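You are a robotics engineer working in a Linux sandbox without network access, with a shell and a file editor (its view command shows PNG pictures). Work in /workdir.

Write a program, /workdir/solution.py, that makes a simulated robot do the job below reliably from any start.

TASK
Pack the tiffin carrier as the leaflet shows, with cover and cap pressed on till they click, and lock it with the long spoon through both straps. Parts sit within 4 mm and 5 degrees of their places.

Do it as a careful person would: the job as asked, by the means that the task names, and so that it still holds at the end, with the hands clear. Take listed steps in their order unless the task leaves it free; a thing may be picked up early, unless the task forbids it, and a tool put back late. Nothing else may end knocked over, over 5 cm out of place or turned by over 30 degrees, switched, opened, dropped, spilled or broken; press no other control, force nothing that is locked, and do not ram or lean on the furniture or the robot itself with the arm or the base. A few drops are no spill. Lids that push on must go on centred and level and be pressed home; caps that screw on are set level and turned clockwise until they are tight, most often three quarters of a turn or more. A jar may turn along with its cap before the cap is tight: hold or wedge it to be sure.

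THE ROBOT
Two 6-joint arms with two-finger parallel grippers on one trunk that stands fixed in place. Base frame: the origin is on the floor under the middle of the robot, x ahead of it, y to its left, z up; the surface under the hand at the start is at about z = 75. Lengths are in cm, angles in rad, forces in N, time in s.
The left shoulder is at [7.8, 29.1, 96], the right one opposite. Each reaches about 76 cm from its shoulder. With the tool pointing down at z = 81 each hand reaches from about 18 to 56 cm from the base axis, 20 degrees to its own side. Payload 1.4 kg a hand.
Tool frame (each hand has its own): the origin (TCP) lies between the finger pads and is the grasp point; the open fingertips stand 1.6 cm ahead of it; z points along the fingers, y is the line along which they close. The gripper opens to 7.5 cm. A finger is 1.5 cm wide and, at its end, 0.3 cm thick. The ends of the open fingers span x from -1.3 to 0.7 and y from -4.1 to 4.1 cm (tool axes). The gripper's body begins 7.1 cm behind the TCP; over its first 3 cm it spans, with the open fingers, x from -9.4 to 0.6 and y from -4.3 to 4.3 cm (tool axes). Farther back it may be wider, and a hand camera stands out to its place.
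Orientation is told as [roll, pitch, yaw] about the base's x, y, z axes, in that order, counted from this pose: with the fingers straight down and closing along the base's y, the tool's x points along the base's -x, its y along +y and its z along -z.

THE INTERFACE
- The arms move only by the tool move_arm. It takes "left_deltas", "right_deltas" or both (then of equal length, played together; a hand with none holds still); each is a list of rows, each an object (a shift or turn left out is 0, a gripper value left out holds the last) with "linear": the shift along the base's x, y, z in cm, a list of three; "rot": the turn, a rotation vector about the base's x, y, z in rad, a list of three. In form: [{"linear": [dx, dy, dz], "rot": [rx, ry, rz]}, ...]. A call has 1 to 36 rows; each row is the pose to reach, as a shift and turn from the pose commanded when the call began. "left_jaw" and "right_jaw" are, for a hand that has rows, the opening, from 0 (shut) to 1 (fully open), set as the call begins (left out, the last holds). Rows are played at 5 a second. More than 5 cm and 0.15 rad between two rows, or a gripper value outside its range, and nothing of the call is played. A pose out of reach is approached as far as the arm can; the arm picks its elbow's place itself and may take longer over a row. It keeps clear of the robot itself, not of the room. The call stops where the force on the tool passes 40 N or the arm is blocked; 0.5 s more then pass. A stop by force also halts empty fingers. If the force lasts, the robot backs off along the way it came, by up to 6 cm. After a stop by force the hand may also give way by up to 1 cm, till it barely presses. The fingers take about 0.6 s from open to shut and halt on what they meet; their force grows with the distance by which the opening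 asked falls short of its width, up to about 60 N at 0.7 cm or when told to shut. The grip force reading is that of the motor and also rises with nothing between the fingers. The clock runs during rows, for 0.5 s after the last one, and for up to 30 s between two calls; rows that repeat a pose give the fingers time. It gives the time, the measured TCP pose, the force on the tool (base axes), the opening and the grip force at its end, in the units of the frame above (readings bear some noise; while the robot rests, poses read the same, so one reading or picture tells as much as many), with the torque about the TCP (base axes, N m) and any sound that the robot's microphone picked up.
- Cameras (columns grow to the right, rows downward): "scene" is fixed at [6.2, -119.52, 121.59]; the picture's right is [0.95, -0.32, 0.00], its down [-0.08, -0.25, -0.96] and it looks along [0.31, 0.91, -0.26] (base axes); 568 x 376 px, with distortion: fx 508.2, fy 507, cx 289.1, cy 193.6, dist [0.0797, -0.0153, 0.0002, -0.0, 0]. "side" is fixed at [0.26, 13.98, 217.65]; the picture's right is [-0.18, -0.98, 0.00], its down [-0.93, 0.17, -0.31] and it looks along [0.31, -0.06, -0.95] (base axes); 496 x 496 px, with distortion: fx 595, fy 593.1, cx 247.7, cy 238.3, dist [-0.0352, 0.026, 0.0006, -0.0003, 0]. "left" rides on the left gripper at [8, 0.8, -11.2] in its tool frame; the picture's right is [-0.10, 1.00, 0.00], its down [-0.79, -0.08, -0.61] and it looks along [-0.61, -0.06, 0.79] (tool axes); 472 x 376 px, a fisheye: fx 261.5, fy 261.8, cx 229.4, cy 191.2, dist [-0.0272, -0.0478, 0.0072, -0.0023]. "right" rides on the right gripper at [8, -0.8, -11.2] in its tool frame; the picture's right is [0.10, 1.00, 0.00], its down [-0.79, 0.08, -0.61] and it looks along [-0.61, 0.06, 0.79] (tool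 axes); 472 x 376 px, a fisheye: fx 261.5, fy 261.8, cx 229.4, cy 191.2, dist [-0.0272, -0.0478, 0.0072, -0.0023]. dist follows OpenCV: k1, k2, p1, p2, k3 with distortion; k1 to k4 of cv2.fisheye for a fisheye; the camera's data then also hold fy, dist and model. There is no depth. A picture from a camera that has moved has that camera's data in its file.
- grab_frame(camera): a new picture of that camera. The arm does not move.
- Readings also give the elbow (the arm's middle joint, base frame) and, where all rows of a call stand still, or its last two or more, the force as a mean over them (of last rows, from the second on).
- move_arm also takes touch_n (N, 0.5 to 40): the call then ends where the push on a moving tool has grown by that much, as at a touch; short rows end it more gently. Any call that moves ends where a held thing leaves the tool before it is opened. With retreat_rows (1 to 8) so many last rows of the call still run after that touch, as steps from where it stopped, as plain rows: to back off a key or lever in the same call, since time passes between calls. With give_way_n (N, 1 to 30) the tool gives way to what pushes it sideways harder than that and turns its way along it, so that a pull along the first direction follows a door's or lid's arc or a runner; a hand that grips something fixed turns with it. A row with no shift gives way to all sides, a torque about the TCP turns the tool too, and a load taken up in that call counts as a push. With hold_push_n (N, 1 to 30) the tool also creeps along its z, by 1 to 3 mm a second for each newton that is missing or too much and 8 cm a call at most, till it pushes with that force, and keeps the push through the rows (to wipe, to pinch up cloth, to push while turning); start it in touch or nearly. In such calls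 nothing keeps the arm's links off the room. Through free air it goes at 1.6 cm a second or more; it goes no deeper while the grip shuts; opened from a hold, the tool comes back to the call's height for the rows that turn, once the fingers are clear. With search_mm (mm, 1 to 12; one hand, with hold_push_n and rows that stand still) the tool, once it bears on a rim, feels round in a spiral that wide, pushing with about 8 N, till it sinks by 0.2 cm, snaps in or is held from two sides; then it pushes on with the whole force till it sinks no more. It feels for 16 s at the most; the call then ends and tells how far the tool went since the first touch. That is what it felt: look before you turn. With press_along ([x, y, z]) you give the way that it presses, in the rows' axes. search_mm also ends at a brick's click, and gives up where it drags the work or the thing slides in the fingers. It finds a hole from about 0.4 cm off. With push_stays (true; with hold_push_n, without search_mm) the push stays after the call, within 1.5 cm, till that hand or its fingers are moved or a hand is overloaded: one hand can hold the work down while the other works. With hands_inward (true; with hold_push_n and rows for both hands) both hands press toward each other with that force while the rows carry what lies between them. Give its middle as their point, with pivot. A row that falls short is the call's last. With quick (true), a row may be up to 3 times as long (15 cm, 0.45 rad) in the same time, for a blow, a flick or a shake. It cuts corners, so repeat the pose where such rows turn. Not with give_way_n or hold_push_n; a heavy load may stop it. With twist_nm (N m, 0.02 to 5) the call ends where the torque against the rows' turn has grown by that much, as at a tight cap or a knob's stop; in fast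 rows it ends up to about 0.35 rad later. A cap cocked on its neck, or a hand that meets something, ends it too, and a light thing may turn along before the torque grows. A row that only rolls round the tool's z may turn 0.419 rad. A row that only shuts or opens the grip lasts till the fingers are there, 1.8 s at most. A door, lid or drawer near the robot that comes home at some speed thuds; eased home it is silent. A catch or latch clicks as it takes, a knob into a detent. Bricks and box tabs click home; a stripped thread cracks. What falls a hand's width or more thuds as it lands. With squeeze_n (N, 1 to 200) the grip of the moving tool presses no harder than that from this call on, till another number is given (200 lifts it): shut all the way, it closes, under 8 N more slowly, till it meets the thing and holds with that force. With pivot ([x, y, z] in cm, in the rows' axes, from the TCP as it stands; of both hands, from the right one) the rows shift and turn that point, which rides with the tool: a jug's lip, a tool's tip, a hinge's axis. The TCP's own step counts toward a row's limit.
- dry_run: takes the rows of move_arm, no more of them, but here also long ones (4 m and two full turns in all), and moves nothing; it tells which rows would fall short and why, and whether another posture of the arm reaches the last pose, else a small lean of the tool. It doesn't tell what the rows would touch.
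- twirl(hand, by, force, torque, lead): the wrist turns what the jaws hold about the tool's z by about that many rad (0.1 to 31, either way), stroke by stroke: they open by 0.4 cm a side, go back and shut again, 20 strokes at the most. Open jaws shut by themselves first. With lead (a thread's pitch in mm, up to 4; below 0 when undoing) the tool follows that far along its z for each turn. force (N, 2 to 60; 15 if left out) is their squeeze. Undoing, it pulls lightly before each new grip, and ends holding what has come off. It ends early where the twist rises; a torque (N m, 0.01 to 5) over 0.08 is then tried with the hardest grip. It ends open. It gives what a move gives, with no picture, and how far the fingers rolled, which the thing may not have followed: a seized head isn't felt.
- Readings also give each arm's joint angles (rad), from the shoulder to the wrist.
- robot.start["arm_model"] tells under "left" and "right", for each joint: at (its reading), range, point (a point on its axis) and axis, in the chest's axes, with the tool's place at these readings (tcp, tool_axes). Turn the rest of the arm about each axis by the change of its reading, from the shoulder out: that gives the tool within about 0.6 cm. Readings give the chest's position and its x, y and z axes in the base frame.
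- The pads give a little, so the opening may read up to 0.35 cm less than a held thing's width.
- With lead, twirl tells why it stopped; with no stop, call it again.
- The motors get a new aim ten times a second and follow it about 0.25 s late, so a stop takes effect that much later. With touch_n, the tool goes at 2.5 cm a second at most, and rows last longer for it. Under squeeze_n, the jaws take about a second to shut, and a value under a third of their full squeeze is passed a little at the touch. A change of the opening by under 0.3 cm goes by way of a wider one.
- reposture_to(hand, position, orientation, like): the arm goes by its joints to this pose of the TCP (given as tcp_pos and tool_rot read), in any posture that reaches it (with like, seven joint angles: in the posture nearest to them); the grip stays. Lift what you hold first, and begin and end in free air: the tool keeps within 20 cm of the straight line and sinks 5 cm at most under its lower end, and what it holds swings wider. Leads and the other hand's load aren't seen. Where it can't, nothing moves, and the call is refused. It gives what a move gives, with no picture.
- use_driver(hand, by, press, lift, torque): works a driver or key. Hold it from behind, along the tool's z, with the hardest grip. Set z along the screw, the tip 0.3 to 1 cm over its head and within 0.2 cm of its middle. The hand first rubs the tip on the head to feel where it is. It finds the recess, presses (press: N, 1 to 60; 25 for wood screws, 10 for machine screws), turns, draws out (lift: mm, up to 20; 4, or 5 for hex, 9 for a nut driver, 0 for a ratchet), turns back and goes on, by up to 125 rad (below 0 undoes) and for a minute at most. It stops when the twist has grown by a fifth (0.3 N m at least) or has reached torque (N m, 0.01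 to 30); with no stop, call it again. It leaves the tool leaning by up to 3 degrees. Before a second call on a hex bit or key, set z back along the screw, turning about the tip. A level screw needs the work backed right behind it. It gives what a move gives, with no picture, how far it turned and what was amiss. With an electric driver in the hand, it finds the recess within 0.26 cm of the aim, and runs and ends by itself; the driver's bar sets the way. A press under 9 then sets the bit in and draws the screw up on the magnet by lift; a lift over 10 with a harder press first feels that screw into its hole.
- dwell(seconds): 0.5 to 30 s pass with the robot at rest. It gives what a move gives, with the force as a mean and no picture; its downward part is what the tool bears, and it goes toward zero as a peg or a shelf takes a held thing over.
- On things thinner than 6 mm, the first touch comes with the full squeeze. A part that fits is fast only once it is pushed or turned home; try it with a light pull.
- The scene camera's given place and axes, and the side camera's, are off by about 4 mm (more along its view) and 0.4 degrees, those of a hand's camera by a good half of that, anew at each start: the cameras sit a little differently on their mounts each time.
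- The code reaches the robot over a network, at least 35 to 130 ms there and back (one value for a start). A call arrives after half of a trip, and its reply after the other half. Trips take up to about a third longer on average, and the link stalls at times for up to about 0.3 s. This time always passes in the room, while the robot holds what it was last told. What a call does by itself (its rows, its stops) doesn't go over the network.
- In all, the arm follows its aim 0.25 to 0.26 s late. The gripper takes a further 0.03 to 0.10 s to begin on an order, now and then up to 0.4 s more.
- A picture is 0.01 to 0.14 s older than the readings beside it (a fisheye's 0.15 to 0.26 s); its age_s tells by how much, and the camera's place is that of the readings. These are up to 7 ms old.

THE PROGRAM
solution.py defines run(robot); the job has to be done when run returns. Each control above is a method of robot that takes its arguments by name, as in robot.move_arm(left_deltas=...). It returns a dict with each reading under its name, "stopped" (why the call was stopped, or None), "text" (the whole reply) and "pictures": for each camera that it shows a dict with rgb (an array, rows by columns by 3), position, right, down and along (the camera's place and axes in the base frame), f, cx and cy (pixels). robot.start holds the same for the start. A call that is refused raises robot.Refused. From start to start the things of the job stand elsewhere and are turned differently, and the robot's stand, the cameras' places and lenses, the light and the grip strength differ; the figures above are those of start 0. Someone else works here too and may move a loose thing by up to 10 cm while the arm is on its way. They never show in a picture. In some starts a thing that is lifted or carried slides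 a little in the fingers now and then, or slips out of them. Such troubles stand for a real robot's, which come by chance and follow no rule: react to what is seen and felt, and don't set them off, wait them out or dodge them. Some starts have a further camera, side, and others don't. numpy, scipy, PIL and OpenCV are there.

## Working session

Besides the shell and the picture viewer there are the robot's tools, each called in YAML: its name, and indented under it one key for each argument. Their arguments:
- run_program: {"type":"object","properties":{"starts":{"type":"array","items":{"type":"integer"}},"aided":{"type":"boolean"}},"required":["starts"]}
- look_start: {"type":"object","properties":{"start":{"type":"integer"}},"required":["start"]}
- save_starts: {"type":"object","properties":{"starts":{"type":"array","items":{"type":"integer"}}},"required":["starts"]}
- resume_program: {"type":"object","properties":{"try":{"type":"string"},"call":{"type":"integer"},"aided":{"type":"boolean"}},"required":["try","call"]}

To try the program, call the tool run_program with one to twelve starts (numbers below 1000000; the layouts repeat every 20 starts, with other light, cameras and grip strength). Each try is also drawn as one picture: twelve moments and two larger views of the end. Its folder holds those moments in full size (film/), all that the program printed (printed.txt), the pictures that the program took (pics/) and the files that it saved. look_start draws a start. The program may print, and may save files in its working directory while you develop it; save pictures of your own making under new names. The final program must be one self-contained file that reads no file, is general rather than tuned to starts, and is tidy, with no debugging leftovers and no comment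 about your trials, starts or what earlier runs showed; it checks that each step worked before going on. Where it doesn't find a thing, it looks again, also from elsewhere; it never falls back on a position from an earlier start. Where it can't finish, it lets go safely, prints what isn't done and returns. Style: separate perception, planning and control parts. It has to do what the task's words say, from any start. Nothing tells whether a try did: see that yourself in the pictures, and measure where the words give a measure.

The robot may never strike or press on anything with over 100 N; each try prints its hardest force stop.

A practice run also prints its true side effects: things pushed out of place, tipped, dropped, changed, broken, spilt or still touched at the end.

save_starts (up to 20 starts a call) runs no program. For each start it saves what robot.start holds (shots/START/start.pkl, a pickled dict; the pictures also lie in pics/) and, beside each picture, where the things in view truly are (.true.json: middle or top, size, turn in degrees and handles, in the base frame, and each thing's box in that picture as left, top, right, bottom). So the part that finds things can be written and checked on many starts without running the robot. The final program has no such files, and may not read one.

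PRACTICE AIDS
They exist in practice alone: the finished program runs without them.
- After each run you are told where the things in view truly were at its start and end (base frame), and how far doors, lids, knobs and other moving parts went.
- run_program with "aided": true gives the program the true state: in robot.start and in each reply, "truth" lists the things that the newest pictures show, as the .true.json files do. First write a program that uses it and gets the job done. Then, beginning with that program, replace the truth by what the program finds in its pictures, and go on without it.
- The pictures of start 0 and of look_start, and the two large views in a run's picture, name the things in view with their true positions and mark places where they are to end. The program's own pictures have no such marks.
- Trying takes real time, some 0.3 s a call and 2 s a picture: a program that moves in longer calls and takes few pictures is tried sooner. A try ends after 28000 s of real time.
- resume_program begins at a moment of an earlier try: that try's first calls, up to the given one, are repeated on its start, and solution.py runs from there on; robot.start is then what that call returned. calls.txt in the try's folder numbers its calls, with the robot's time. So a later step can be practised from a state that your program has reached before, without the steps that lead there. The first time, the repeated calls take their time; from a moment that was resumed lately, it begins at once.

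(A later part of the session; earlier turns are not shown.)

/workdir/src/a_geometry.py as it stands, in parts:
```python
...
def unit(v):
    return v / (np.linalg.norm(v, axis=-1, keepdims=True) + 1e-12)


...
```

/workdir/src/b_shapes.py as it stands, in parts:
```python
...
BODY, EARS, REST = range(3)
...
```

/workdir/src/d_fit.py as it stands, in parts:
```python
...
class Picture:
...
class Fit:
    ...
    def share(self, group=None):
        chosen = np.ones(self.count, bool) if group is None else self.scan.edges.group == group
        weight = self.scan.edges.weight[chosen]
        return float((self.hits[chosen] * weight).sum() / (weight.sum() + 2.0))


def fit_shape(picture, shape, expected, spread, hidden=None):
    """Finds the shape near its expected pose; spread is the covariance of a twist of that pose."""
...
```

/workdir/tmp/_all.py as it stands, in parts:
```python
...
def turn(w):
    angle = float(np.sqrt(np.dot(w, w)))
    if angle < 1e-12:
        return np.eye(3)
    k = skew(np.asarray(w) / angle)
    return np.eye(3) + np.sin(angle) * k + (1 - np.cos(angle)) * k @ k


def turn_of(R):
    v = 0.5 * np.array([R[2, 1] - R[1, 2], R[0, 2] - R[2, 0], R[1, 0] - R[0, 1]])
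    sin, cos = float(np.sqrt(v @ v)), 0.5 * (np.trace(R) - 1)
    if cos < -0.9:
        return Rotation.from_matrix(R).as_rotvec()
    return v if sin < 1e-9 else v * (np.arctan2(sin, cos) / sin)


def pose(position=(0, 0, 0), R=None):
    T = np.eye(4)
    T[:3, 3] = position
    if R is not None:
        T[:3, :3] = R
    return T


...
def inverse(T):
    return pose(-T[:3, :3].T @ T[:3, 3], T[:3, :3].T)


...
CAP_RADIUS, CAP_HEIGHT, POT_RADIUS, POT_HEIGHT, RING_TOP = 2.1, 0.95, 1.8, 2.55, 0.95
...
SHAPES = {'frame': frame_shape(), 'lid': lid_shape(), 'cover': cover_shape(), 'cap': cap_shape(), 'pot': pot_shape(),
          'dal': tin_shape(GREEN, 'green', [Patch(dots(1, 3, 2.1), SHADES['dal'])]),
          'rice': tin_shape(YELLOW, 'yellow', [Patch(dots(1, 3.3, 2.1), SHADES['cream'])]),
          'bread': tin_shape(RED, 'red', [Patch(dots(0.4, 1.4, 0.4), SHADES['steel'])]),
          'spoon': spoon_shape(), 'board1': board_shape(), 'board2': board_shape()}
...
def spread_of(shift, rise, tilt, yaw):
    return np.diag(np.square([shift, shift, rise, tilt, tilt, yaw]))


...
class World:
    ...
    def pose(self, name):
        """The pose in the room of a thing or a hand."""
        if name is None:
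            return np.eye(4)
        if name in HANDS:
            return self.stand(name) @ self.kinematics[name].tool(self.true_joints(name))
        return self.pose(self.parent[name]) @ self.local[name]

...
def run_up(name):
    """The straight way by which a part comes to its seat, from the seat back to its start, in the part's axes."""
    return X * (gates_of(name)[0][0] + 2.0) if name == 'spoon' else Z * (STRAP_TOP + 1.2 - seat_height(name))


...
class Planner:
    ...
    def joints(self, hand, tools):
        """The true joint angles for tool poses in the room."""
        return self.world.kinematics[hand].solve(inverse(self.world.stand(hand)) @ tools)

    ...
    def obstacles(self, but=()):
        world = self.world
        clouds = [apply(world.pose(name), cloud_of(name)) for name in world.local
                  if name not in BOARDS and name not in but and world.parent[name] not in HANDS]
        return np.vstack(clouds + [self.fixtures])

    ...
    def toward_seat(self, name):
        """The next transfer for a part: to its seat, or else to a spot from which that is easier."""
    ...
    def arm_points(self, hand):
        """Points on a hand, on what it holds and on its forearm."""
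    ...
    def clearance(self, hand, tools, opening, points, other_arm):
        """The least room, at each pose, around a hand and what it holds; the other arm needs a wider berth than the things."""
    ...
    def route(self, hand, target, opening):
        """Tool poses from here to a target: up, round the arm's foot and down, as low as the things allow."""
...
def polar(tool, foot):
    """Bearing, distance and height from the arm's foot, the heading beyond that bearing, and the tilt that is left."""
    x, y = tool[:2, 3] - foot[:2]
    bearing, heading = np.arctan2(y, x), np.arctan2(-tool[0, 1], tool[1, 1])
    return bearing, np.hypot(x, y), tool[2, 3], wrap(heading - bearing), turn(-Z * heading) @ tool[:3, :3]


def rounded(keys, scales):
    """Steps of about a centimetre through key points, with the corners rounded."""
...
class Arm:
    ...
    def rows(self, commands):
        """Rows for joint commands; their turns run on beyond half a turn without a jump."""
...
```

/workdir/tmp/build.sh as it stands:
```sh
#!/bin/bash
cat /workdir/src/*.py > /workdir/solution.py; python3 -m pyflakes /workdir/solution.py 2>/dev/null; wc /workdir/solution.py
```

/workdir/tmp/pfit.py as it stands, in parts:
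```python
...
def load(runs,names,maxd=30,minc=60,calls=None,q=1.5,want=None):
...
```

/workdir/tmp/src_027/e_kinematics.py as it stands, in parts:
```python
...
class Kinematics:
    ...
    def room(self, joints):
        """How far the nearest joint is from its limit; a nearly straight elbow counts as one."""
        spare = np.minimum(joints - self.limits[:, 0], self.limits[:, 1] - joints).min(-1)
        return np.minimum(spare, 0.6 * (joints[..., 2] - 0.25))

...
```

View /workdir/tmp/a.jpg

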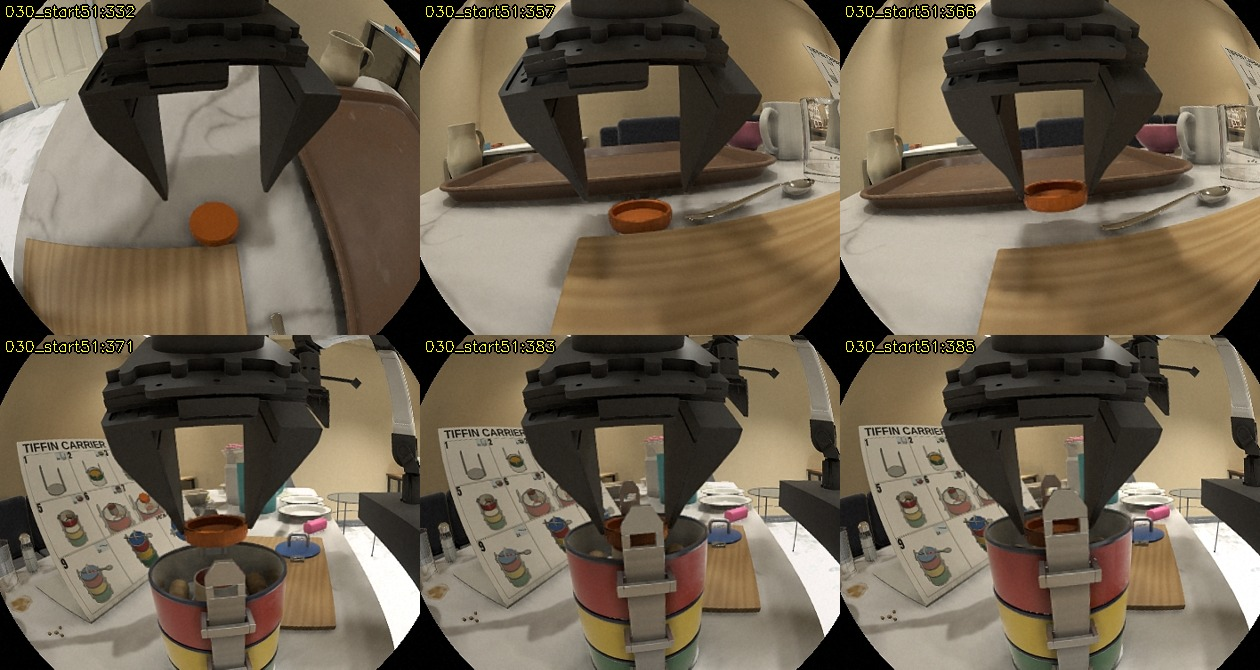

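```bash
cd /workdir/tmp; export OMP_NUM_THREADS=1; ls ../runs/030_start49/ck | tail -16 | tr '\n' ' '; cat ../src/e_kinematics.py | sed -n 5,95p; cat > w2.py <<'E'
from dev import *
import harness
job,ex=pickle.load(open('/workdir/runs/030_start49/ck/373.pkl','rb')); W=job.world; P=job.planner; P.barred=[]
t=P.toward_seat('spoon'); print(t.final,t.cost,t.goal)
target=t.goal@pose(run_up('spoon'))@inverse(W.local['spoon']); h='right'
foot=W.kinematics[h].base
print(polar(W.pose(h),foot),polar(target,foot))
print(P.joints(h,W.pose(h)),P.joints(h,target),P.room(h,W.pose(h)),P.room(h,target))
print(P.route(h,target,3.1) is None)
around=P.obstacles(),P.arm_points('left')
print(P.clearance(h,np.array([W.pose(h),target]),3.1,*around))
E
python3 w2.py
```

```text
337.pkl 357.pkl 373.pkl 375.pkl 377.pkl 379.pkl 381.pkl 383.pkl 385.pkl 387.pkl 389.pkl 391.pkl 393.pkl 395.pkl 397.pkl 407.pkl # ======================================================================================

def about(axis, angles):
    """Turns about the x, y or z axis (0, 1, 2) for an array of angles."""
    i, j = (axis + 1) % 3, (axis + 2) % 3
    R = np.zeros(np.shape(angles) + (3, 3))
    R[..., axis, axis] = 1
    R[..., i, i] = R[..., j, j] = np.cos(angles)
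    R[..., j, i] = np.sin(angles)
    R[..., i, j] = -R[..., j, i]
    return R


class Kinematics:
    AXES = (2, 1, 1, 1, 0, 2)
    LINK_MASSES = (0.0, 1.5, 1.0, 0.45, 0.4, 0.7)
    BALLS = np.array([(10.2, 0, -11.6, 0.4)] + [(x, side * y, z, radius) for side in (1, -1)
                                                for x, y, z, radius in ((-1.2, 3, -2, 1.8), (-1, 5.3, -7, 1.1), (-6.5, 6, -7.6, 2))])

    def __init__(self, start, hand):
        model, chest = start['arm_model'][hand], np.array(start['chest position'], float)
        used = [i for i, axis in enumerate(model['axis']) if np.linalg.norm(axis) > 0.5]
        points, axes = np.array(model['point'])[used] + chest, unit(np.array(model['axis'])[used])
        tool = pose(np.array(model['tcp']) + chest, Rotation.from_matrix(np.array(model['tool_axes']).T).as_matrix())
        wrist = points[5] + axes[5] * ((points[4] - points[5]) @ axes[5])
        self.base = np.array([points[0, 0], points[0, 1], points[1, 2]])
        self.links = [np.linalg.norm(points[1] - self.base) * X]
        self.links += [np.linalg.norm(b - a) * Z for a, b in ((points[1], points[2]), (points[2], points[3]), (points[3], wrist))]
        self.links += [0 * Z, -apply(inverse(tool), wrist) * (1, 0, 1)]
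        joints = self.solve(tool)
        sense = np.sign((self.chain(joints)[2] * axes).sum(1))
        spare = np.array(model['range'])[used] - np.array(model['at'])[used, None]
        self.limits = np.sort(joints[:, None] + sense[:, None] * spare, axis=1)

    def chain(self, joints):
        """The tool's pose, and the place and axis of each joint."""
        joints = np.asarray(joints, float)
        R, at = np.eye(3), self.base + np.zeros(joints.shape[:-1] + (3,))
        points, axes = [], []
        for i, axis in enumerate(self.AXES):
            R = R @ about(axis, joints[..., i])
            points.append(at)
            axes.append(R[..., axis])
            at = at + R @ self.links[i]
        tool = np.zeros(joints.shape[:-1] + (4, 4))
        tool[..., :3, :3], tool[..., :3, 3], tool[..., 3, 3] = R, at, 1
        return tool, np.stack(points, -2), np.stack(axes, -2)

    def tool(self, joints):
        return self.chain(joints)[0]

    def solve(self, tool):
        """The joints for tool poses; out of reach the elbow's angle is below zero."""
        R = tool[..., :3, :3]
        wrist = tool[..., :3, 3] - R @ self.links[5] - self.base
        heading = np.arctan2(wrist[..., 1], wrist[..., 0])
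        M = about(2, -heading) @ R
        pitch = np.arctan2(M[..., 0, 2], M[..., 2, 2]) % (2 * np.pi)
        upper, fore, short = (self.links[i][2] for i in (1, 2, 3))
        out = np.hypot(wrist[..., 0], wrist[..., 1]) - self.links[0][0] - short * np.sin(pitch)
        up = wrist[..., 2] - short * np.cos(pitch)
        cos = (out ** 2 + up ** 2 - upper ** 2 - fore ** 2) / (2 * upper * fore)
        elbow = np.where(cos > 1, 1 - cos, np.arccos(np.clip(cos, -1, 1)))
        shoulder = np.arctan2(out, up) - np.arctan2(fore * np.sin(elbow), upper + fore * np.cos(elbow))
        return np.stack([heading, shoulder, elbow, pitch - shoulder - elbow,
                         -np.arcsin(np.clip(M[..., 1, 2], -1, 1)), np.arctan2(M[..., 1, 0], M[..., 1, 1])], -1)

    def room(self, joints):
        """How far the nearest joint is from its limit; a nearly straight elbow counts as one."""
        spare = np.minimum(joints - self.limits[:, 0], self.limits[:, 1] - joints).min(-1)
        return np.minimum(spare, 0.6 * (joints[..., 2] - 0.25))

    def body_gap(self, tools):
        """How far the gripper and its camera stay from the shoulders and from the platform under them."""
        x, y, z = np.moveaxis(tools[..., :3, :3] @ self.BALLS[:, :3].T + tools[..., :3, 3:], -2, 0)
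        shoulders = np.maximum(np.hypot(x - self.base[0], np.abs(y) - abs(self.base[1])) - 6, z - self.base[2] - 5.8)
        platform = np.maximum(x - self.base[0] - 10.3, z - self.base[2] + 9.3)
        return (np.minimum(shoulders, platform) - self.BALLS[:, 3]).min(-1)

    def jacobian(self, joints):
        """The tool's twist for each joint."""
        tool, points, axes = self.chain(joints)
        R = tool[:3, :3]
        return np.vstack([(np.cross(axes, tool[:3, 3] - points) @ R).T, (axes @ R).T])

    def weight_torques(self, joints, load):
        """Roughly what the links and a load (kg) at the tool put on each joint, in N m."""
        tool, points, axes = self.chain(joints)
        centres = np.vstack([(points[:5] + points[1:]) / 2, apply(tool, (-4.2, 0, -9.5)), tool[:3, 3]])
        masses = np.append(self.LINK_MASSES, load)
        return np.array([-0.0981 * axes[j] @ np.cross(masses[j:] @ (centres[j:] - points[j]), Z) for j in range(6)])
True 2.7666537761688232 [[  0.7    0.71  -0.    42.44]
 [ -0.71   0.7   -0.   -12.64]
 [  0.     0.     1.    88.77]
 [  0.     0.     0.     1.  ]]
(np.float64(-0.2777171672020763), np.float64(57.835299629980256), np.float64(79.47567162206195), np.float64(-0.9176599836218329), array([[-0.83, -0.  ,  0.57],
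       [ 0.06,  0.99,  0.09],
       [-0.56,  0.11, -0.82]])) (np.float64(0.03586126020404604), np.float64(51.436344718487696), np.float64(89.49390684767414), np.float64(-0.42099244022913007), array([[-0.81, -0.  ,  0.58],
       [ 0.09,  0.99,  0.13],
       [-0.57,  0.16, -0.8 ]]))
[-0.22  1.09  0.74  0.88  0.43  0.9 ] [0.03 0.58 1.29 0.67 0.11 0.42] 0.2921204901754923 0.6211473638002208
True
[1.18 0.81]
```

```bash
cd /workdir/tmp; export OMP_NUM_THREADS=1; cat >> w2.py <<'E'
self=P; hand=h; opening=3.1
start=W.pose(h)
(a0, r0, z0, yaw0, tilt0), (a1, r1, z1, yaw1, tilt1) = polar(start, foot), polar(target, foot)
retilt=turn_of(tilt0.T @ tilt1)
print(W.pose('frame')[:3,3], target[:3,3])
for h0,near0,h1,near1 in [(94,57.8,94,51.4),(97,57.8,97,51.4),(100,57.8,100,51.4),(91,44,91,44),(94,44,94,44),(97,44,97,44),(94,36,94,36)]:
    keys = np.array([[a0, r0, z0, 0], [a0, near0, h0, 0], [a1, near1, h1, 1], [a1, r1, z1, 1]])
    steps = rounded(keys, (40, 1, 1, 1 + 12 * abs(yaw1 - yaw0) + 20 * np.linalg.norm(retilt)))
    tools = np.array([pose((foot[0] + r * np.cos(a), foot[1] + r * np.sin(a), z), turn(Z * (a + yaw0 + s * (yaw1 - yaw0))) @ tilt0 @ turn(s * retilt)) for a, r, z, s in steps])
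    gap=self.clearance(hand, tools, opening, *around)
    print(h0,near0,'room %.2f'%self.room(hand,tools).min(),np.round(gap[:5],1),np.round(gap[-24:],1))
E
python3 w2.py | tail -9
```

```text
[1.18 0.81]
[ 41.45 -11.59  75.04] [ 57.4  -28.18  89.49]
94 57.8 room -0.08 [1.2 2.1 2.8 3.3 3.9] [10.1 10.8 11.5 12.1 12.6 11.6 10.3  8.9  7.5  6.1  4.9  4.7  4.2  3.3  2.5  1.6  1.5  1.4  1.1  1.1  1.   1.1  1.1  0.8]
97 57.8 room -0.21 [1.2 2.1 2.8 3.4 3.9] [14.2 12.9 11.6 10.2  8.8  7.8  7.3  6.2  5.5  4.9  4.6  4.6  4.6  4.5  4.4  4.1  3.5  2.8  1.9  1.2  1.1  1.1  1.1  0.8]
100 57.8 room -0.27 [1.2 2.1 2.8 3.4 3.9] [10.9  9.6  8.6  8.6  7.6  7.6  7.6  7.6  7.6  7.6  7.5  7.4  7.1  6.5  5.7  4.8  3.8  2.9  1.9  1.2  1.1  1.1  1.1  0.8]
91 44 room 0.29 [1.2 1.8 2.  2.2 2.6] [3.1 2.  1.6 1.1 1.  1.3 1.2 1.  0.9 0.9 1.3 1.9 1.9 1.9 1.9 1.8 1.7 1.5 1.4 1.1 0.8 0.6 0.3 0.8]
94 44 room 0.29 [1.2 1.8 2.1 2.4 2.9] [2.7 2.4 2.4 2.  1.5 1.5 1.5 1.5 1.6 1.6 2.  2.4 2.8 3.  3.  2.8 2.4 1.8 1.3 0.7 1.1 0.6 0.4 0.8]
97 44 room 0.29 [1.2 1.9 2.1 2.5 3. ] [4.5 4.5 4.5 4.5 4.4 4.5 4.5 4.5 4.5 4.5 4.6 4.5 4.3 3.9 3.3 2.6 2.  1.3 0.8 0.9 0.8 0.4 0.5 0.8]
94 36 room 0.29 [1.2 1.7 1.8 2.  2.3] [4.8 5.  5.4 5.7 5.9 6.  5.9 5.7 5.2 4.6 4.1 3.7 3.4 3.1 2.9 2.6 2.3 2.  1.6 1.  0.8 0.7 0.3 0.8]
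```

```bash
cd /workdir; cat > solution.py <<'E'
def run(robot):
    print(robot.start['text'])
E
```

```text
(no output)
```

resume_program:
  try: "029_start40"
  call: 459

```text
start 40: the program ran to its end; ended at 892 s after 0 calls; force stops 0; side effects: tf spoon is still touched; picture: runs/031_start40/film.png
truly, at the start (base frame, cm): carrier frame middle [47.6, 3.5, 82.6], turned -116.0 degrees; dal tin middle [33.0, 21.8, 77.8], turned -93.0 degrees; rice tin middle [32.0, -16.4, 77.8], turned -171.0 degrees; bread tin middle [32.5, 36.7, 77.8], turned 92.0 degrees; pickle pot middle [45.6, 44.7, 77.1], turned 26.0 degrees; carrier lid middle [33.6, -33.9, 77.8], turned 73.0 degrees; locking spoon middle [48.0, -21.5, 76.9], turned -90.0 degrees; dal cover middle [33.1, 2.6, 75.7], turned 23.0 degrees; pot cap middle [42.5, 33.5, 76.3], turned -20.0 degrees; first tiffin board middle [39.2, 29.5, 75.4], turned -93.0 degrees; second tiffin board middle [42.0, -23.5, 76.0], turned -90.0 degrees; tumbler middle [58.0, 19.5, 79.6], turned -90.0 degrees; teaspoon middle [54.5, 33.0, 75.7], turned -84.0 degrees
truly, at the end (base frame, cm): carrier frame middle [45.2, -1.3, 82.6], turned 158.0 degrees; dal tin middle [45.1, -1.4, 77.4], turned -22.0 degrees; rice tin middle [45.1, -1.3, 81.4], turned 159.0 degrees; bread tin middle [45.1, -1.2, 85.4], turned 158.0 degrees; pickle pot middle [45.2, -1.2, 85.1], turned -144.0 degrees; carrier lid middle [45.2, -1.2, 89.4], turned 158.0 degrees; locking spoon middle [37.2, 1.7, 88.4], turned 158.0 degrees; dal cover middle [45.1, -1.4, 78.4], turned 31.0 degrees; pot cap middle [45.2, -1.2, 86.2], turned -133.0 degrees; first tiffin board middle [39.2, 29.5, 75.4], turned -93.0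 degrees; second tiffin board middle [42.0, -23.5, 76.0], turned -90.0 degrees; tumbler middle [58.0, 19.5, 79.6], turned -90.0 degrees; teaspoon middle [54.5, 33.0, 75.7], turned -84.0 degrees; mug middle [71.5, 17.5, 79.7], turned 110.0 degrees
time_s: 892.4
left_tcp_pos: [38.6, 15.15, 106.12]
left_tool_rot: [-0.056, -0.684, -1.239]
left_force: [-0.3, -0.4, -1.7]
left_ft_torque: [0.01, 0.02, 0.04]
left_opening: 5.08
left_grasp_force: 0.1
left_joint angles: [0.246, 0.117, 0.0, 1.433, 1.222, 0.977, -0.899]
left_elbow: [10.89, 28.8, 122.19]
right_tcp_pos: [30.75, 3.84, 88.97]
right_tool_rot: [-0.087, -0.436, -0.33]
right_force: [-0.5, -0.9, -0.4]
right_ft_torque: [-0.02, 0.02, -0.01]
right_opening: 2.92
right_grasp_force: 59.5
right_joint angles: [1.018, 0.63, 0.0, 1.344, 1.157, 2.014, 1.363]
right_elbow: [15.2, -15.08, 117.3]
right hand out of reach, approached as far as the arm can: row 7 (row 7: the arm would meet the other arm; short by 0.3 cm and 0.0 rad)
right joints allow a turn about the tool's z of: [0.698, 0.0]
chest position: [-0.0, 0.01, 95.99]
chest axes: [[1.0, 0.0, 0.0], [0.0, 1.0, 0.0], [0.0, 0.0, 1.0]]
```

```bash
cd /workdir; tmp/build.sh; grep -v '^\[ck' runs/030_start43/calls.log | grep -B14 -A22 'TROUBLE' | cut -c1-140; for s in 40 48 53; do echo "--- $s"; grep -v '^\[ck' runs/030_start$s/calls.log | grep -B3 -A14 'TROUBLE' | grep -E 'look|TROUBLE|==' | cut -c1-170; done
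```

```text
  2665  16084 137830 /workdir/solution.py
282 move l 21  [41.52, 2.43, 95.04] [-1.7, 0.2, -0.3] 4.47  
283 look l  pot 0.88/84/3 bread 0.74/184/0 frame 0.79/160/2 board1 0.94/47/2 board2 0.95/58/3 dal 0.54/95/4 rice 0.69/99/1 spoon 0.89/100/1
== seated pot [-0.07  0.03  0.32] 0.011 [0.  0.1 8.8]
== pick cap left 1.1 final
285 move l 19 {'left_jaw': 0.8266666666666667} [33.98, 2.39, 92.91] [1.1, -1.5, 0.1] 6.17  
286 move l 19 {'left_jaw': 0.8266666666666667} [28.72, 3.27, 83.32] [0.2, 0.0, -0.1] 6.17  
287 look l  cap 0.95/74/0 board1 0.93/25/1 dal 0.60/102/2 rice 0.82/95/12 bread 0.87/77/2 pot 0.92/45/2 frame 0.78/129/4
288 move l 10  [29.04, 3.44, 78.97] [-0.5, -0.7, 0.8] 6.17  
289 look l  cap 0.95/75/0 dal 0.60/90/3 rice 0.60/39/3 bread 0.50/41/1 frame 0.78/84/2
290 move l 6  [28.79, 3.65, 78.82] [0.7, 0.1, 1.4] 6.17  
291 move l 6  [28.96, 3.42, 79.01] [0.5, -0.7, 0.2] 6.17  
292 move l 6  [28.91, 3.33, 78.32] [-0.6, -0.3, 0.9] 6.17  
293 move l 8  [28.85, 3.18, 77.56] [0.0, 0.1, 1.4] 6.17  
294 move l 4 {'left_jaw': 0.0} [28.83, 3.2, 77.44] [0.4, -0.1, 0.3] 0.0  
!! TROUBLE the fingers missed the cap
295 move l 4 {'left_jaw': 0.2} [28.74, 3.27, 77.36] [0.2, 0.9, 0.4] 1.5  
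296 move l 13  [28.87, 3.24, 82.08] [0.0, -0.5, -0.7] 1.5  
297 move r 4 {'right_jaw': 1.0} [23.43, -46.27, 103.39] [0.0, 0.3, 0.2] 7.5  
299 move l 17  [28.46, 2.64, 89.4] [-1.4, 0.9, 0.5] 1.5  
300 look l  board1 0.90/30/0 board2 0.90/26/9 lid 0.88/87/3 dal 0.65/122/0 rice 0.88/97/1 bread 0.89/126/0 pot 0.93/67/5 frame 0.80/119/5
302 move l 15  [27.96, 3.42, 89.46] [-0.1, -0.7, -0.3] 1.5  
303 look l  board1 0.95/40/1 dal 0.67/103/2 rice 0.81/95/2 bread 0.88/149/0 pot 0.92/76/1 frame 0.79/132/1 spoon 0.91/102/0
== find cap True (array([26.08, -3.48, 74.99]), array([ 0., -0.,  1.]))
303 look l  cap 0.95/48/0 board1 0.95/40/1 dal 0.67/103/1 rice 0.82/95/2 bread 0.88/149/0 pot 0.92/76/1 frame 0.80/133/1 spoon 0.91/102/0
== pick cap right 2.1 final
305 move l 27  [23.67, 46.56, 103.53] [-0.3, -0.1, -0.1] 1.5  
307 move r 19 {'right_jaw': 0.8266666666666667} [34.69, -27.25, 93.25] [0.3, -0.6, 1.1] 6.21  
308 move r 19 {'right_jaw': 0.8266666666666667} [26.21, -2.53, 83.24] [-0.5, -1.6, 0.4] 6.21  
309 look r  cap 0.96/74/2 board2 0.94/49/3
310 move r 10  [26.03, -2.63, 78.59] [-0.2, 0.0, 1.3] 6.21  
311 look r  cap 0.93/73/0 board2 0.95/46/2
312 move r 6  [26.08, -2.82, 78.46] [-0.1, -0.1, -0.3] 6.21  
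313 move r 6  [26.04, -2.63, 78.61] [0.7, -0.3, -0.9] 6.21  
314 move r 6  [26.14, -2.67, 78.08] [0.4, -0.4, 0.1] 6.21  
315 move r 8  [25.91, -2.7, 77.08] [-0.4, 0.3, 0.8] 6.21  
316 move r 4 {'right_jaw': 0.0} [25.86, -2.74, 77.0] [0.2, -1.0, 1.8] 4.06  
317 move r 10  [25.81, -2.82, 79.27] [-0.5, 0.1, -1.2] 4.06  
--- 40
340 look r  lid* 0.58/208/11 board2 0.92/66/5 dal 0.47/50/6 rice 0.75/25/6 frame 0.84/56/1 spoon 0.90/132/1
!! TROUBLE the lid is not where it was
345 look r  board2 0.96/80/3 cap 0.87/28/0 dal 0.64/166/5 rice 0.86/109/5 bread 0.78/98/3 frame 0.79/142/2 spoon 0.89/95/1
348 look r  board2 0.95/46/1 spoon 0.92/106/1
== find lid True (array([ 38.56, -32.83,  75.84]), array([0., 0., 1.]))
348 look r  lid 0.89/212/1 board2 0.96/57/1 spoon 0.92/106/1
== pick lid right 0.8 final
351 look r  lid 0.87/211/2 board2 0.96/55/1 dal 0.78/21/0 frame 0.82/20/0 spoon 0.92/132/0
353 look r  lid 0.93/205/0 board2 0.96/52/2 spoon 0.90/125/1
--- 48
== pick frame right 4.7 [36.   -9.76 75.  ]
24 look r  frame 0.32/261/8 board2 0.93/53/1 spoon 0.91/100/2
!! TROUBLE the frame is not where it was
29 look r  board1 0.90/40/1 board2 0.91/37/0 cover 0.98/93/1 pot 0.79/24/0 spoon 0.95/58/1
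32 look r  board1 0.95/102/2 cap 0.93/41/0 dal 0.79/265/2 bread 0.66/259/2 cover 0.98/94/1 pot 0.96/86/1
== find frame True (array([ 60.44, -13.59,  75.03]), array([ 0., -0.,  1.]))
32 look r  frame 0.83/288/2 board1 0.95/102/2 cap 0.93/41/0 dal 0.80/265/1 bread 0.65/259/2 cover 0.98/94/1 pot 0.95/86/0
== pick frame right 5.1 [35.96 -9.79 75.  ]
35 look r  frame 0.80/247/4 board2 0.89/35/2 spoon 0.94/43/1
37 look r  frame 0.82/256/4 board2 0.88/36/0 spoon 0.95/47/1
--- 53
== down pot [36.06 29.62 76.24] tilt 0.25 cost 0.6
!! TROUBLE stopped in row 10 (left hand): the held thing left the tool; the commanded pose is now the measured one
227 look l  board1 0.93/48/1 cap 0.96/74/1
230 look l  board1 0.97/79/0 cap 0.90/35/1 dal 0.69/152/1 rice 0.64/133/1 bread 0.81/170/2 frame 0.89/244/3 spoon 0.88/102/0
== find pot True (array([43.46, 37.58, 75.67]), array([0.  , 0.4 , 0.92]))
230 look l  pot 0.87/83/0 board1 0.97/80/1 cap 0.90/35/0 dal 0.65/150/1 rice 0.65/136/1 bread 0.81/171/1 frame 0.89/245/2 spoon 0.87/102/0
== pick pot left -0.3 ('odd', 2.0, 3.6, array([-0.  , -0.3 , -0.96]))
234 look l  pot 0.91/84/2 board1 0.88/46/1
```

```bash
cd /workdir; python3 - <<'E'
import glob,re,numpy as np
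np.set_printoptions(precision=2,suppress=True,linewidth=170)
D={}
for f in glob.glob('runs/02[5-7]*/calls.log')+glob.glob('runs/030*/calls.log'):
    name=None
    for l in open(f):
        if l.startswith('== pick'): name=l.split()[2]
        if l.startswith('   held'): D.setdefault(name,[]).append([float(x) for x in re.findall(r'-?\d+\.\d*',l)])
for n,v in D.items():
    v=np.array(v); print(n,len(v),'z pct',np.percentile(v[:,2],[0,10,50,90,100]),'xy rms',np.sqrt((v[:,:2]**2).mean(0)),'max',np.abs(v[:,:2]).max(0),'rot rms',np.sqrt((v[:,3:]**2).mean(0)))
E
cat src/c_models.py | sed -n 5,209p
```

```text
frame 23 z pct [-0.51 -0.18  0.03  0.27  0.32] xy rms [0.08 0.12] max [0.17 0.28] rot rms [0.01 0.   0.01]
dal 31 z pct [-0.16 -0.13 -0.02  0.09  0.18] xy rms [0.35 0.13] max [0.53 0.26] rot rms [0.01 0.01 0.09]
cover 34 z pct [-0.2  -0.07  0.07  0.17  0.27] xy rms [0.08 0.07] max [0.16 0.17] rot rms [0.01 0.01 0.  ]
rice 32 z pct [-0.12 -0.01  0.12  0.31  0.37] xy rms [0.15 0.07] max [0.36 0.17] rot rms [0.01 0.01 0.05]
bread 29 z pct [-0.06 -0.02  0.04  0.16  0.42] xy rms [0.2  0.07] max [0.42 0.16] rot rms [0.01 0.01 0.05]
pot 34 z pct [-0.55 -0.08  0.08  0.41  0.69] xy rms [0.13 0.16] max [0.35 0.45] rot rms [0.02 0.02 0.  ]
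cap 31 z pct [-0.15 -0.04  0.12  0.3   0.65] xy rms [0.08 0.14] max [0.18 0.4 ] rot rms [0.02 0.02 0.01]
lid 24 z pct [-0.02  0.01  0.11  0.23  0.33] xy rms [0.07 0.11] max [0.19 0.24] rot rms [0.01 0.01 0.01]
spoon 22 z pct [-0.37  0.15  0.35  0.46  0.52] xy rms [0.14 0.06] max [0.26 0.15] rot rms [0.02 0.02 0.01]

    def __init__(self, points, shade, normals=Z):
        self.points, self.normals = points, np.broadcast_to(normals, points.shape)
        self.mean, self.spread = np.array(shade, np.float32)

    def facing(self, eye):
        return (unit(eye - self.points) * self.normals).sum(1) > 0.45

    def likeness(self, tones):
        return 1 / (1 + np.square((tones - self.mean) / self.spread).sum(-1) ** 2)


class Shape:
    """Outlines to fit, solids that hide, patches to recognise it by, and a flat sketch to search with."""

    def __init__(self, outlines, solids, patches=(), sketch=()):
        self.outlines, self.solids, self.patches, self.sketch = outlines, solids, patches, sketch

    def hides(self, points, eye, margin=-0.02):
        hidden = np.zeros(len(points), bool)
        for solid in self.solids:
            hidden |= solid.hides(points, eye, margin)
        return hidden

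    def edges(self, eye):
        edges = Edges.join([outline(eye) for outline in self.outlines])
        return edges[~self.hides(edges.points, eye)]


# Each part's origin is the middle of its underside, with x through its ears or straps.
TINS, BOARDS = ('dal', 'rice', 'bread'), ('board1', 'board2')
TABLE, BOARD, BOARD_HALF = 75.0, 0.8, np.array([16, 11.5])
TIN_RADIUS, TIN_HEIGHT, TIN_EARS = 4.77, 4.0, (2.83, 3.41)
LID_RADIUS, LID_EARS, LID_BAR = 4.8, (0.15, 0.7), 3.5
PLATE_RADIUS, PLATE, STRAP_FACES, STRAP_HALF, STRAP_TOP, SLOT = 5.0, 0.3, (5.49, 5.76), 0.86, 15.22, (13.42, 14.04)
COVER_RADIUS, COVER_HEIGHT, KNOB_RADIUS, KNOB_TOP = 4.45, 0.41, 0.87, 1.39
CAP_RADIUS, CAP_HEIGHT, POT_RADIUS, POT_HEIGHT, RING_TOP = 2.1, 0.95, 1.8, 2.55, 0.95
SPOON_REST, SPOON_TIP, BOWL, BOWL_RADII = 2.18, -8.95, np.array([6.8, 0, -0.2]), np.array([2.19, 1.51, 0.35])
SPOON_LYING = pose(Z * 0.37, turn(Y * -0.028))

SHADES = {'dal': [(0.22, 0.85, -0.15), (0.14, 0.45, 0.6)], 'cream': [(0.01, 0.05, 0.03), (0.1, 0.11, 0.5)],
          'orange': [(0.52, 0.6, 0.05), (0.18, 0.32, 0.6)], 'knob': [(-0.38, 0.25, -0.45), (0.28, 0.22, 0.6)],
          'pickle': [(0.5, 0.22, -0.65), (0.36, 0.28, 0.9)], 'steel': [(0.01, 0.02, -0.15), (0.14, 0.16, 0.9)],
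          'blue': [(-0.26, -0.36, -0.2), (0.18, 0.18, 0.7)], 'wood': [(0.17, 0.28, -0.1), (0.1, 0.12, 0.6)],
          'green': [(-0.17, 0.3, -0.85), (0.2, 0.28, 0.65)], 'yellow': [(0.12, 0.52, -0.33), (0.16, 0.36, 0.6)],
          'red': [(0.5, 0.22, -0.62), (0.33, 0.3, 0.65)], 'dim orange': [(0.52, 0.6, -0.4), (0.22, 0.38, 1.0)],
          'mirror': [(0.04, 0.08, -0.35), (0.2, 0.25, 1.1)]}


def dots(inner, outer, z):
    return np.vstack([ring(radius, z, 7 + 2 * i) for i, radius in enumerate(np.linspace(inner, outer, 3))])


def round_sketch(radius, z, count=24):
    return ring(radius, z, count), ring(1, 0, count)


def ears(low, high):
    outlines, solids = [], []
    for s in (1, -1):
        def box(x0, x1, y0, y1):
            return corners((s * x0, s * x1), (y0, y1), (low, high))
        style = dict(weight=0.7, group=EARS)
        outlines += [facets(Block(box(4.5, 6.17, -1.3, 1.3)).edges(), 0.22, keep=lambda p: np.abs(p[:, 0]) > 4.9, **style),
                     facets(hole_edges(box(5.35, 5.89, -1, 1), Z), 0.22, crease=1.0, hole=True, **style)]
        solids += [Block(box(*span)) for span in ((4.6, 5.35, -1.3, 1.3), (5.88, 6.17, -1.3, 1.3),
                                                  (4.7, 6.17, 1, 1.3), (4.7, 6.17, -1.3, -1))]
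    return outlines, solids


def tin_shape(colour, shade, filling):
    outlines, solids = ears(*TIN_EARS)
    outlines += [hoop(4.66, TIN_HEIGHT - 0.13, 0.14, 64, colour=DARK),
                 circle(TIN_RADIUS, 0.22, 56, 'near', colour=colour, weight=0.6, group=REST),
                 flanks(TIN_RADIUS, 0.5, 2.6, 5, colour=colour, weight=0.6, group=REST)]
    solids += [Wall(TIN_RADIUS - 0.12, 0.2, TIN_HEIGHT - 0.28), Disc(TIN_RADIUS - 0.15, 0.2)]
    return Shape(outlines, solids, filling + [wall_patch(TIN_RADIUS, (0.9, 1.9), shade)], round_sketch(4.66, TIN_HEIGHT - 0.13))


def lid_shape():
    outlines, solids = ears(*LID_EARS)
    rim = circle(LID_RADIUS, 0.45, 80, colour=BLUE)(Z)
    rim = rim[np.abs(rim.points[:, 1]) > 1.5]
    outlines += [lambda eye: rim, wire(spaced((0, -1.3, LID_BAR), (0, 1.3, LID_BAR), 0.3), Y, 0.39, group=EARS)]
    outlines += [wire(spaced((0, y, 1.5), (0, y, 2.4), 0.3), Z, 0.39, weight=0.4, group=REST) for y in (2.0, -2.0)]
    solids += [Disc(LID_RADIUS - 0.05, 0.45), Disc(3.2, 0.85),
               Block(corners((-0.27, 0.27), (-2.2, 2.2), (LID_BAR - 0.27, LID_BAR + 0.27)))]
    return Shape(outlines, solids, [Patch(dots(2.6, 4.1, 0.9), SHADES['blue'])], round_sketch(LID_RADIUS, 0.45))


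def frame_shape():
    top = circle(PLATE_RADIUS, PLATE, 72)(Z)
    top = top[np.abs(top.points[:, 1]) > 1.0]
    outlines = [lambda eye: top, circle(PLATE_RADIUS, 0, 72, 'near', weight=0.5)]
    solids = [Disc(PLATE_RADIUS - 0.05, PLATE)]
    for s in (1, -1):
        xs, ys = s * np.array(STRAP_FACES), (-STRAP_HALF, STRAP_HALF)
        tip = corners(xs, (-0.39, 0.39), (STRAP_TOP,))
        whole = Block(np.vstack([corners(xs, ys, (0, 14.45)), tip]))
        outlines += [facets(whole.edges(), 0.55, keep=lambda p: (p[:, 2] > 0.4) & (p[:, 2] < 13), group=REST),
                     facets(whole.edges(), 0.22, keep=lambda p: p[:, 2] >= 13, group=EARS),
                     facets(hole_edges(corners(xs, (-0.52, 0.52), SLOT), X), 0.22, crease=0.7, hole=True, group=EARS)]
        solids += [Block(corners(xs, ys, (0, SLOT[0]))), Block(np.vstack([corners(xs, ys, (SLOT[1], 14.45)), tip]))]
        solids += [Block(corners(xs, (t * 0.52, t * STRAP_HALF), (13, 14.3))) for t in (1, -1)]
    return Shape(outlines, solids, [Patch(dots(1, 4, PLATE), SHADES['steel'])], round_sketch(PLATE_RADIUS, PLATE))


def can(radius, low, high, count, **style):
    return [end(radius, high, 1, count, **style), end(radius, low, -1, count, **style), flanks(radius, low + 0.25, high - 0.25, 3, **style)]


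def wall_patch(radius, heights, shade):
    return Patch(np.vstack([ring(radius, z, 28) for z in heights]), SHADES[shade], np.tile(ring(1, 0, 28), (len(heights), 1)))


def cover_shape():
    outlines = can(KNOB_RADIUS, COVER_HEIGHT, KNOB_TOP, 24, colour=GREEN) + [circle(COVER_RADIUS, COVER_HEIGHT, 64, group=REST)]
    solids = [Disc(COVER_RADIUS - 0.05, COVER_HEIGHT - 0.02), Wall(KNOB_RADIUS - 0.05, 0, KNOB_TOP), Disc(KNOB_RADIUS - 0.05, KNOB_TOP - 0.02)]
    patches = [Patch(dots(0.1, 0.5, KNOB_TOP), SHADES['knob']), Patch(dots(2.2, 3.7, COVER_HEIGHT), SHADES['cream'])]
    return Shape(outlines, solids, patches, round_sketch(COVER_RADIUS, COVER_HEIGHT))


def cap_shape():
    outlines = [end(2.05, CAP_HEIGHT, 1, 48, 0.4, colour=ORANGE), end(2.09, 0, -1, 48, colour=ORANGE), flanks(2.09, 0.25, 0.75, 3, colour=ORANGE),
                circle(1.8, 0.01, 44, weight=0.7, group=EARS)]
    solids = [Wall(2.0, 0, CAP_HEIGHT), Disc(2.0, CAP_HEIGHT - 0.02)]
    patches = [Patch(dots(0.4, 1.6, CAP_HEIGHT), SHADES['orange']), Patch(dots(0.4, 1.5, 0), SHADES['dim orange'], -Z),
               wall_patch(CAP_RADIUS, (0.5,), 'dim orange')]
    return Shape(outlines, solids, patches, round_sketch(CAP_RADIUS, 0.6))


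def pot_shape():
    outlines = can(POT_RADIUS, 0, POT_HEIGHT - 0.07, 36, weight=0.5, group=REST) + [from_above(circle(1.65, POT_HEIGHT, 44, colour=RED))]
    solids = [Wall(POT_RADIUS - 0.05, 0, POT_HEIGHT - 0.1), Disc(1.6, 2.0), Disc(POT_RADIUS - 0.05, 0.02)]
    patches = [Patch(dots(0.3, 1.1, POT_HEIGHT), SHADES['pickle']), Patch(dots(0.3, 1.4, 0), SHADES['mirror'], -Z),
               wall_patch(POT_RADIUS, (0.7, 1.8), 'mirror')]
    return Shape(outlines, solids, patches, round_sketch(1.65, POT_HEIGHT))


def spoon_shape():
    def border(z, weight):
        parts = []
        for s in (1, -1):
            tip, shoulder, neck = np.array([(SPOON_TIP, s * 0.16, z), (-8.1, s * 0.375, z), (4.4, s * 0.375, z)])
            parts += [Edges(spaced(shoulder, neck, 0.45), X, s * Y, weight=weight),
                      Edges(spaced(tip, shoulder, 0.2), unit(shoulder - tip), s * Y, weight=weight, group=EARS),
                      Edges(tip[None] * (1, 0.3, 1), Y, -X, weight=weight, group=EARS)]
        return Edges.join(parts)
    upper, lower = border(0.125, 1.0), border(-0.125, 0.3)
    outlines = [lambda eye: upper, lambda eye: lower[(unit(eye - lower.points) * lower.outward).sum(1) > 0.55],
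                ellipsoid(BOWL + Z * 0.2, BOWL_RADII, 36, group=REST)]
    stem = Block(corners((-8.6, 4.8), (-0.3, 0.3), (-0.1, 0.1)))
    bowl = Block(np.vstack([ring(0.93, 0.57, 12), Z * 1.4, -Z * 0.9]) * BOWL_RADII + BOWL)
    patch = Patch(np.vstack([spaced((-8, 0, 0.15), (4, 0, 0.15), 1.0), ring(0.7, 0.35, 10) + BOWL]), SHADES['steel'])
    sides = np.vstack([spaced((-8.4, y, 0), (4.4, y, 0), 1.4) for y in (0.4, -0.4)])
    sketch = (np.vstack([sides, ring(1, 0, 14) * BOWL_RADII + BOWL]),
              np.vstack([np.tile(Y, (len(sides), 1)), unit(ring(1, 0, 14) / BOWL_RADII)]))
    return Shape(outlines, [stem, bowl], [patch], sketch)


def board_shape():
    (a, b), top = BOARD_HALF, BOARD
    slab = Block(corners((-a, a), (-b, b), (0, top)))
    patch = Patch(corners(np.linspace(1 - a, a - 1, 6), np.linspace(1 - b, b - 1, 5), (top,)), SHADES['wood'])
    long = np.vstack([spaced((-a, y, top), (a, y, top), 3.5) for y in (b, -b)])
    short = np.vstack([spaced((x, -b, top), (x, b, top), 3.5) for x in (a, -a)])
    sketch = np.vstack([long, short]), np.vstack([np.tile(Y, (len(long), 1)), np.tile(X, (len(short), 1))])
    return Shape([facets(slab.edges(), 1.0, crease=0, colour=WOOD)], [slab], [patch], sketch)


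SHAPES = {'frame': frame_shape(), 'lid': lid_shape(), 'cover': cover_shape(), 'cap': cap_shape(), 'pot': pot_shape(),
          'dal': tin_shape(GREEN, 'green', [Patch(dots(1, 3, 2.1), SHADES['dal'])]),
          'rice': tin_shape(YELLOW, 'yellow', [Patch(dots(1, 3.3, 2.1), SHADES['cream'])]),
          'bread': tin_shape(RED, 'red', [Patch(dots(0.4, 1.4, 0.4), SHADES['steel'])]),
          'spoon': spoon_shape(), 'board1': board_shape(), 'board2': board_shape()}
RADII = {'frame': PLATE_RADIUS, 'lid': LID_RADIUS, 'cover': COVER_RADIUS, 'cap': CAP_RADIUS, 'pot': POT_RADIUS,
         'spoon': BOWL_RADII[1], **{tin: TIN_RADIUS for tin in TINS}}
HEIGHTS = {'cap': CAP_HEIGHT, 'pot': POT_HEIGHT}
ROUND, ROLLING, EARED, PRESSED = ('cover', 'cap', 'pot'), ('cap', 'pot'), TINS + ('lid',), ('cover', 'cap')
ORDER = ('dal', 'cover', 'rice', 'bread', 'pot', 'cap', 'lid', 'spoon')
SEATS = {'cover': ('dal', (0, 0, 2.3)), 'pot': ('bread', (0, 0, 0.4)), 'cap': ('pot', (0, 0, 1.9)), 'spoon': ('frame', (1.47, 0, sum(SLOT) / 2)),
         **{name: ('frame', (0, 0, 0.4 + level * TIN_HEIGHT)) for level, name in enumerate(EARED)}}


def seat_height(name):
    """How high over the frame's underside a part belongs."""
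    return 0.0 if name == 'frame' else seat_height(SEATS[name][0]) + SEATS[name][1][2]


def hand_solids(opening):
    """The gripper in its own axes: both fingers first, then the rail, the motor, the camera's rod and the camera."""
    return gripper_at(round(opening * 10) / 10)


@functools.lru_cache(None)
def gripper_at(opening):
    solids = []
    for s in (1, -1):
        def level(x, thickness, z):
            return corners((x, 0.7), (s * opening / 2, s * (opening / 2 + thickness)), (z,))
        solids += [Block(np.vstack([level(-0.5, 0.3, 1.6), level(-2.9, 0.9, -1.0)])),
                   Block(np.vstack([level(-2.9, 0.9, -1.0), level(-5.2, 1.8, -3.3), level(-9.4, 2.7, -5.4), level(-9.4, 2.7, -6.4)]))]
    return solids + [Block(corners((-9.5, 0.7), (-4.3, 4.3), (-8.9, -5.6))), Block(corners((-9, -1.6), (-2.9, 2.9), (-11, -8.9))),
                     Block(corners((-7.3, -1.5), (-2.9, 2.9), (-26, -11))), Block(corners((-1.6, 6.5), (-1.2, 1.2), (-12.2, -10.8))),
                     Block(corners((6.2, 9.8), (-2.2, 2.2), (-12.9, -9.5)))]
```

```bash
cd /workdir; cp -r src tmp/src_030; sed -n '/^class Fit/,$p' src/d_fit.py; grep -n '^def \|^class ' src/a_geometry.py | cut -d: -f2 | tr '\n' ' '; sed -n '/^def end/,/^def [a-z]*(/p' src/b_shapes.py | head -16; cat tmp/ed.py; cat > tmp/w3.py <<'E'
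from dev import *
flip=pose(Z*CAP_HEIGHT,turn(X*np.pi)); rows=[]
for f in sorted(glob.glob('/workdir/runs/030_start*/dbg/*.pkl')):
    h,data,fits,poses,C,things,po=pickle.load(open(f,'rb'))
    if 'cap' not in fits or not things: continue
    t=[t for t in things if t['name']=='pot cap']
    if not t or np.linalg.norm(fits['cap'][0][:3,3])>30 or fits['cap'][2].mean()<0.6: continue
    pic=Picture(h,data); rel=fits['cap'][0]; sp=spread_of(.1,.1,.03,.001); nohide=lambda p:np.zeros(len(p),bool)
    a,b=(fit_shape(pic,SHAPES['cap'],r,sp,nohide) for r in (rel,rel@flip))
    if a is None or b is None: continue
    eye=inverse(rel)[:3,3]
    rows.append((t[0].get('tilt',0)>90,np.linalg.norm(eye),unit(eye)[2],a.share(),b.share(),b.share(EARS),b.scan.weight.sum(),a.scan.weight.sum()))
    if rows[-1][0] or rows[-1][5]>0.6: print(f[14:],np.array(rows[-1]))
R=np.array(rows); U=R[R[:,0]==0]; print(len(U),np.percentile(U,[5,50,95,100],axis=0))
E
cd tmp; export OMP_NUM_THREADS=1; python3 w3.py | tail -40
```

```text
class Fit:
    """A shape's pose in a camera's axes, what the picture tells of it, and how well its edges agree."""

    def __init__(self, relative, information, scan, twist, score):
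        self.relative, self.information, self.scan, self.score = relative, information, scan, score
        self.hits = np.minimum(scan.match(scan.jacobian @ twist, 0.75).max(-1) / 0.55, 1)
        self.count = scan.count

    def share(self, group=None):
        chosen = np.ones(self.count, bool) if group is None else self.scan.edges.group == group
        weight = self.scan.edges.weight[chosen]
        return float((self.hits[chosen] * weight).sum() / (weight.sum() + 2.0))


def fit_shape(picture, shape, expected, spread, hidden=None):
    """Finds the shape near its expected pose; spread is the covariance of a twist of that pose."""
    def scan_at(relative, reach):
        edges = shape.edges(inverse(relative)[:3, 3])
        if hidden is not None:
            edges = edges[~hidden(apply(relative, edges.points))]
        return Scan(picture, edges, relative, reach)

    stiffness = np.linalg.inv(spread + 1e-10 * np.eye(6))
    scan = scan_at(expected, 3)
    if not scan.count:
        return None
    sway = np.sqrt(((scan.jacobian @ spread) * scan.jacobian).sum(1))
    reach = int(np.clip(2.8 * np.percentile(sway, 85) + 2, 3, 26))
    rng = np.random.default_rng(0)
    relative = expected
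    for reach, count in ([(reach, 24), (6, 8)] if reach > 8 else [(reach, 12)]) + [(3, 0)]:
        scan = scan_at(relative, reach)
        if not scan.count:
            return None
        mean = twist_between(relative, expected)
        if count == 0:
            trials, widths = np.zeros((1, 6)), (0.8, 0.6, 0.5, 0.5, 0.5)
        elif relative is expected:
            trials, widths = scan.promising(mean, spread, reach, rng, count), (2.2, 1.8, 1.4, 1.1, 0.9, 0.7, 0.7)[reach < 6:]
        else:
            near = np.linalg.inv(stiffness + scan.jacobian.T @ scan.jacobian / (scan.count * 1.5))
            trials, widths = scan.promising(np.zeros(6), near, reach, rng, count), (1.4, 1.1, 0.9, 0.7, 0.7)
        twists, scores, information = scan.climb(trials, mean, stiffness, widths)
        best = int(np.argmax(scores))
        relative = twisted(relative, twists[best])
    return Fit(relative, information[best], scan, twists[best], float(scores[best]))
def unit(v) def skew(v) def turn(w) def turn_of(R) def pose(position=(0, 0, 0), R=None) def upright(position, yaw) def inverse(T) def apply(T, points) def twisted(T, twist) def twist_between(A, B) def adjoint(T) def shifted(T, shift) def blend(A, B, s) def yaw_of(T) def tilt_of(T) def wrap(angle, period=2 * np.pi) def tool_axes(yaw, lean=0.0, roll=0.0) def ring(radius, z, count) def corners(xs, ys, zs) def end(radius, z, up, count, crease=0.0, **style):
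    """A cylinder's end that faces up (1) or down (-1): its half of the outline and, with some weight, the crease before it."""
    far, near = (circle(radius, z, count, side, **style) for side in ('far', 'near'))
    creases = [circle(radius, z, count, 'near', weight=crease, group=REST)] * (crease > 0)
    return lambda eye: near(eye) if up * (eye[2] - z) < 0 else Edges.join([part(eye) for part in [far] + creases])


def from_above(outline):
    return lambda eye: outline(eye)[np.full(len(outline(eye)), unit(eye)[2] > 0.35)]


def wire(points, along, radius, **style):
def sub(f,a,b,n=1):
    f='/workdir/'+f if '/' in f else [p for p in __import__('glob').glob('/workdir/src/*.py') if p.split('/')[-1].startswith(f)][0]
    s=open(f).read(); assert a in s,(f,a); assert n==0 or s.count(a)==1,(f,a,s.count(a)); open(f,'w').write(s.replace(a,b))
030_start41/dbg/284.pkl [ 0.   27.19  0.31  0.89  0.83  0.62 82.8  61.5 ]
030_start41/dbg/286.pkl [ 0.   24.88  0.19  0.62  0.66  0.74 80.   58.  ]
030_start43/dbg/028.pkl [ 0.   28.62  0.34  0.97  0.87  0.65 84.8  63.2 ]
030_start43/dbg/036.pkl [ 0.   28.88  0.34  0.96  0.87  0.66 84.8  63.2 ]
030_start51/dbg/351.pkl [ 1.   25.53  0.96  0.94  0.94  0.88 82.8  56.8 ]
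030_start51/dbg/355.pkl [ 1.   18.25  0.59  0.92  0.89  0.72 82.8  60.4 ]
030_start51/dbg/357.pkl [ 1.   16.14  0.4   0.82  0.8   0.7  82.8  60.4 ]
030_start51/dbg/366.pkl [ 1.   15.73  0.29  0.92  0.85  0.67 82.8  60.4 ]
030_start51/dbg/369.pkl [ 1.   15.79  0.32  0.88  0.84  0.7  82.8  60.4 ]
030_start51/dbg/371.pkl [ 1.   15.82  0.33  0.91  0.82  0.71 82.8  60.4 ]
030_start51/dbg/453.pkl [ 1.   15.84  0.32  0.9   0.84  0.76 82.8  61.1 ]
030_start51/dbg/455.pkl [ 1.   15.89  0.33  0.88  0.83  0.72 82.8  61.1 ]
030_start51/dbg/537.pkl [ 1.   15.86  0.33  0.93  0.88  0.74 82.8  61.1 ]
030_start51/dbg/539.pkl [ 1.   15.89  0.33  0.9   0.82  0.64 82.8  60.4 ]
030_start51/dbg/628.pkl [ 1.   15.89  0.33  0.91  0.85  0.71 82.8  61.1 ]
030_start51/dbg/630.pkl [ 1.   15.88  0.33  0.92  0.88  0.75 82.8  61.1 ]
269 [[ 0.   15.04  0.46  0.54  0.44  0.03 68.08 47.2 ]
 [ 0.   18.96  0.71  0.92  0.63  0.18 83.8  60.8 ]
 [ 0.   28.88  0.88  0.96  0.73  0.46 84.8  62.5 ]
 [ 0.   29.74  1.    0.97  0.87  0.74 84.8  63.5 ]]
```

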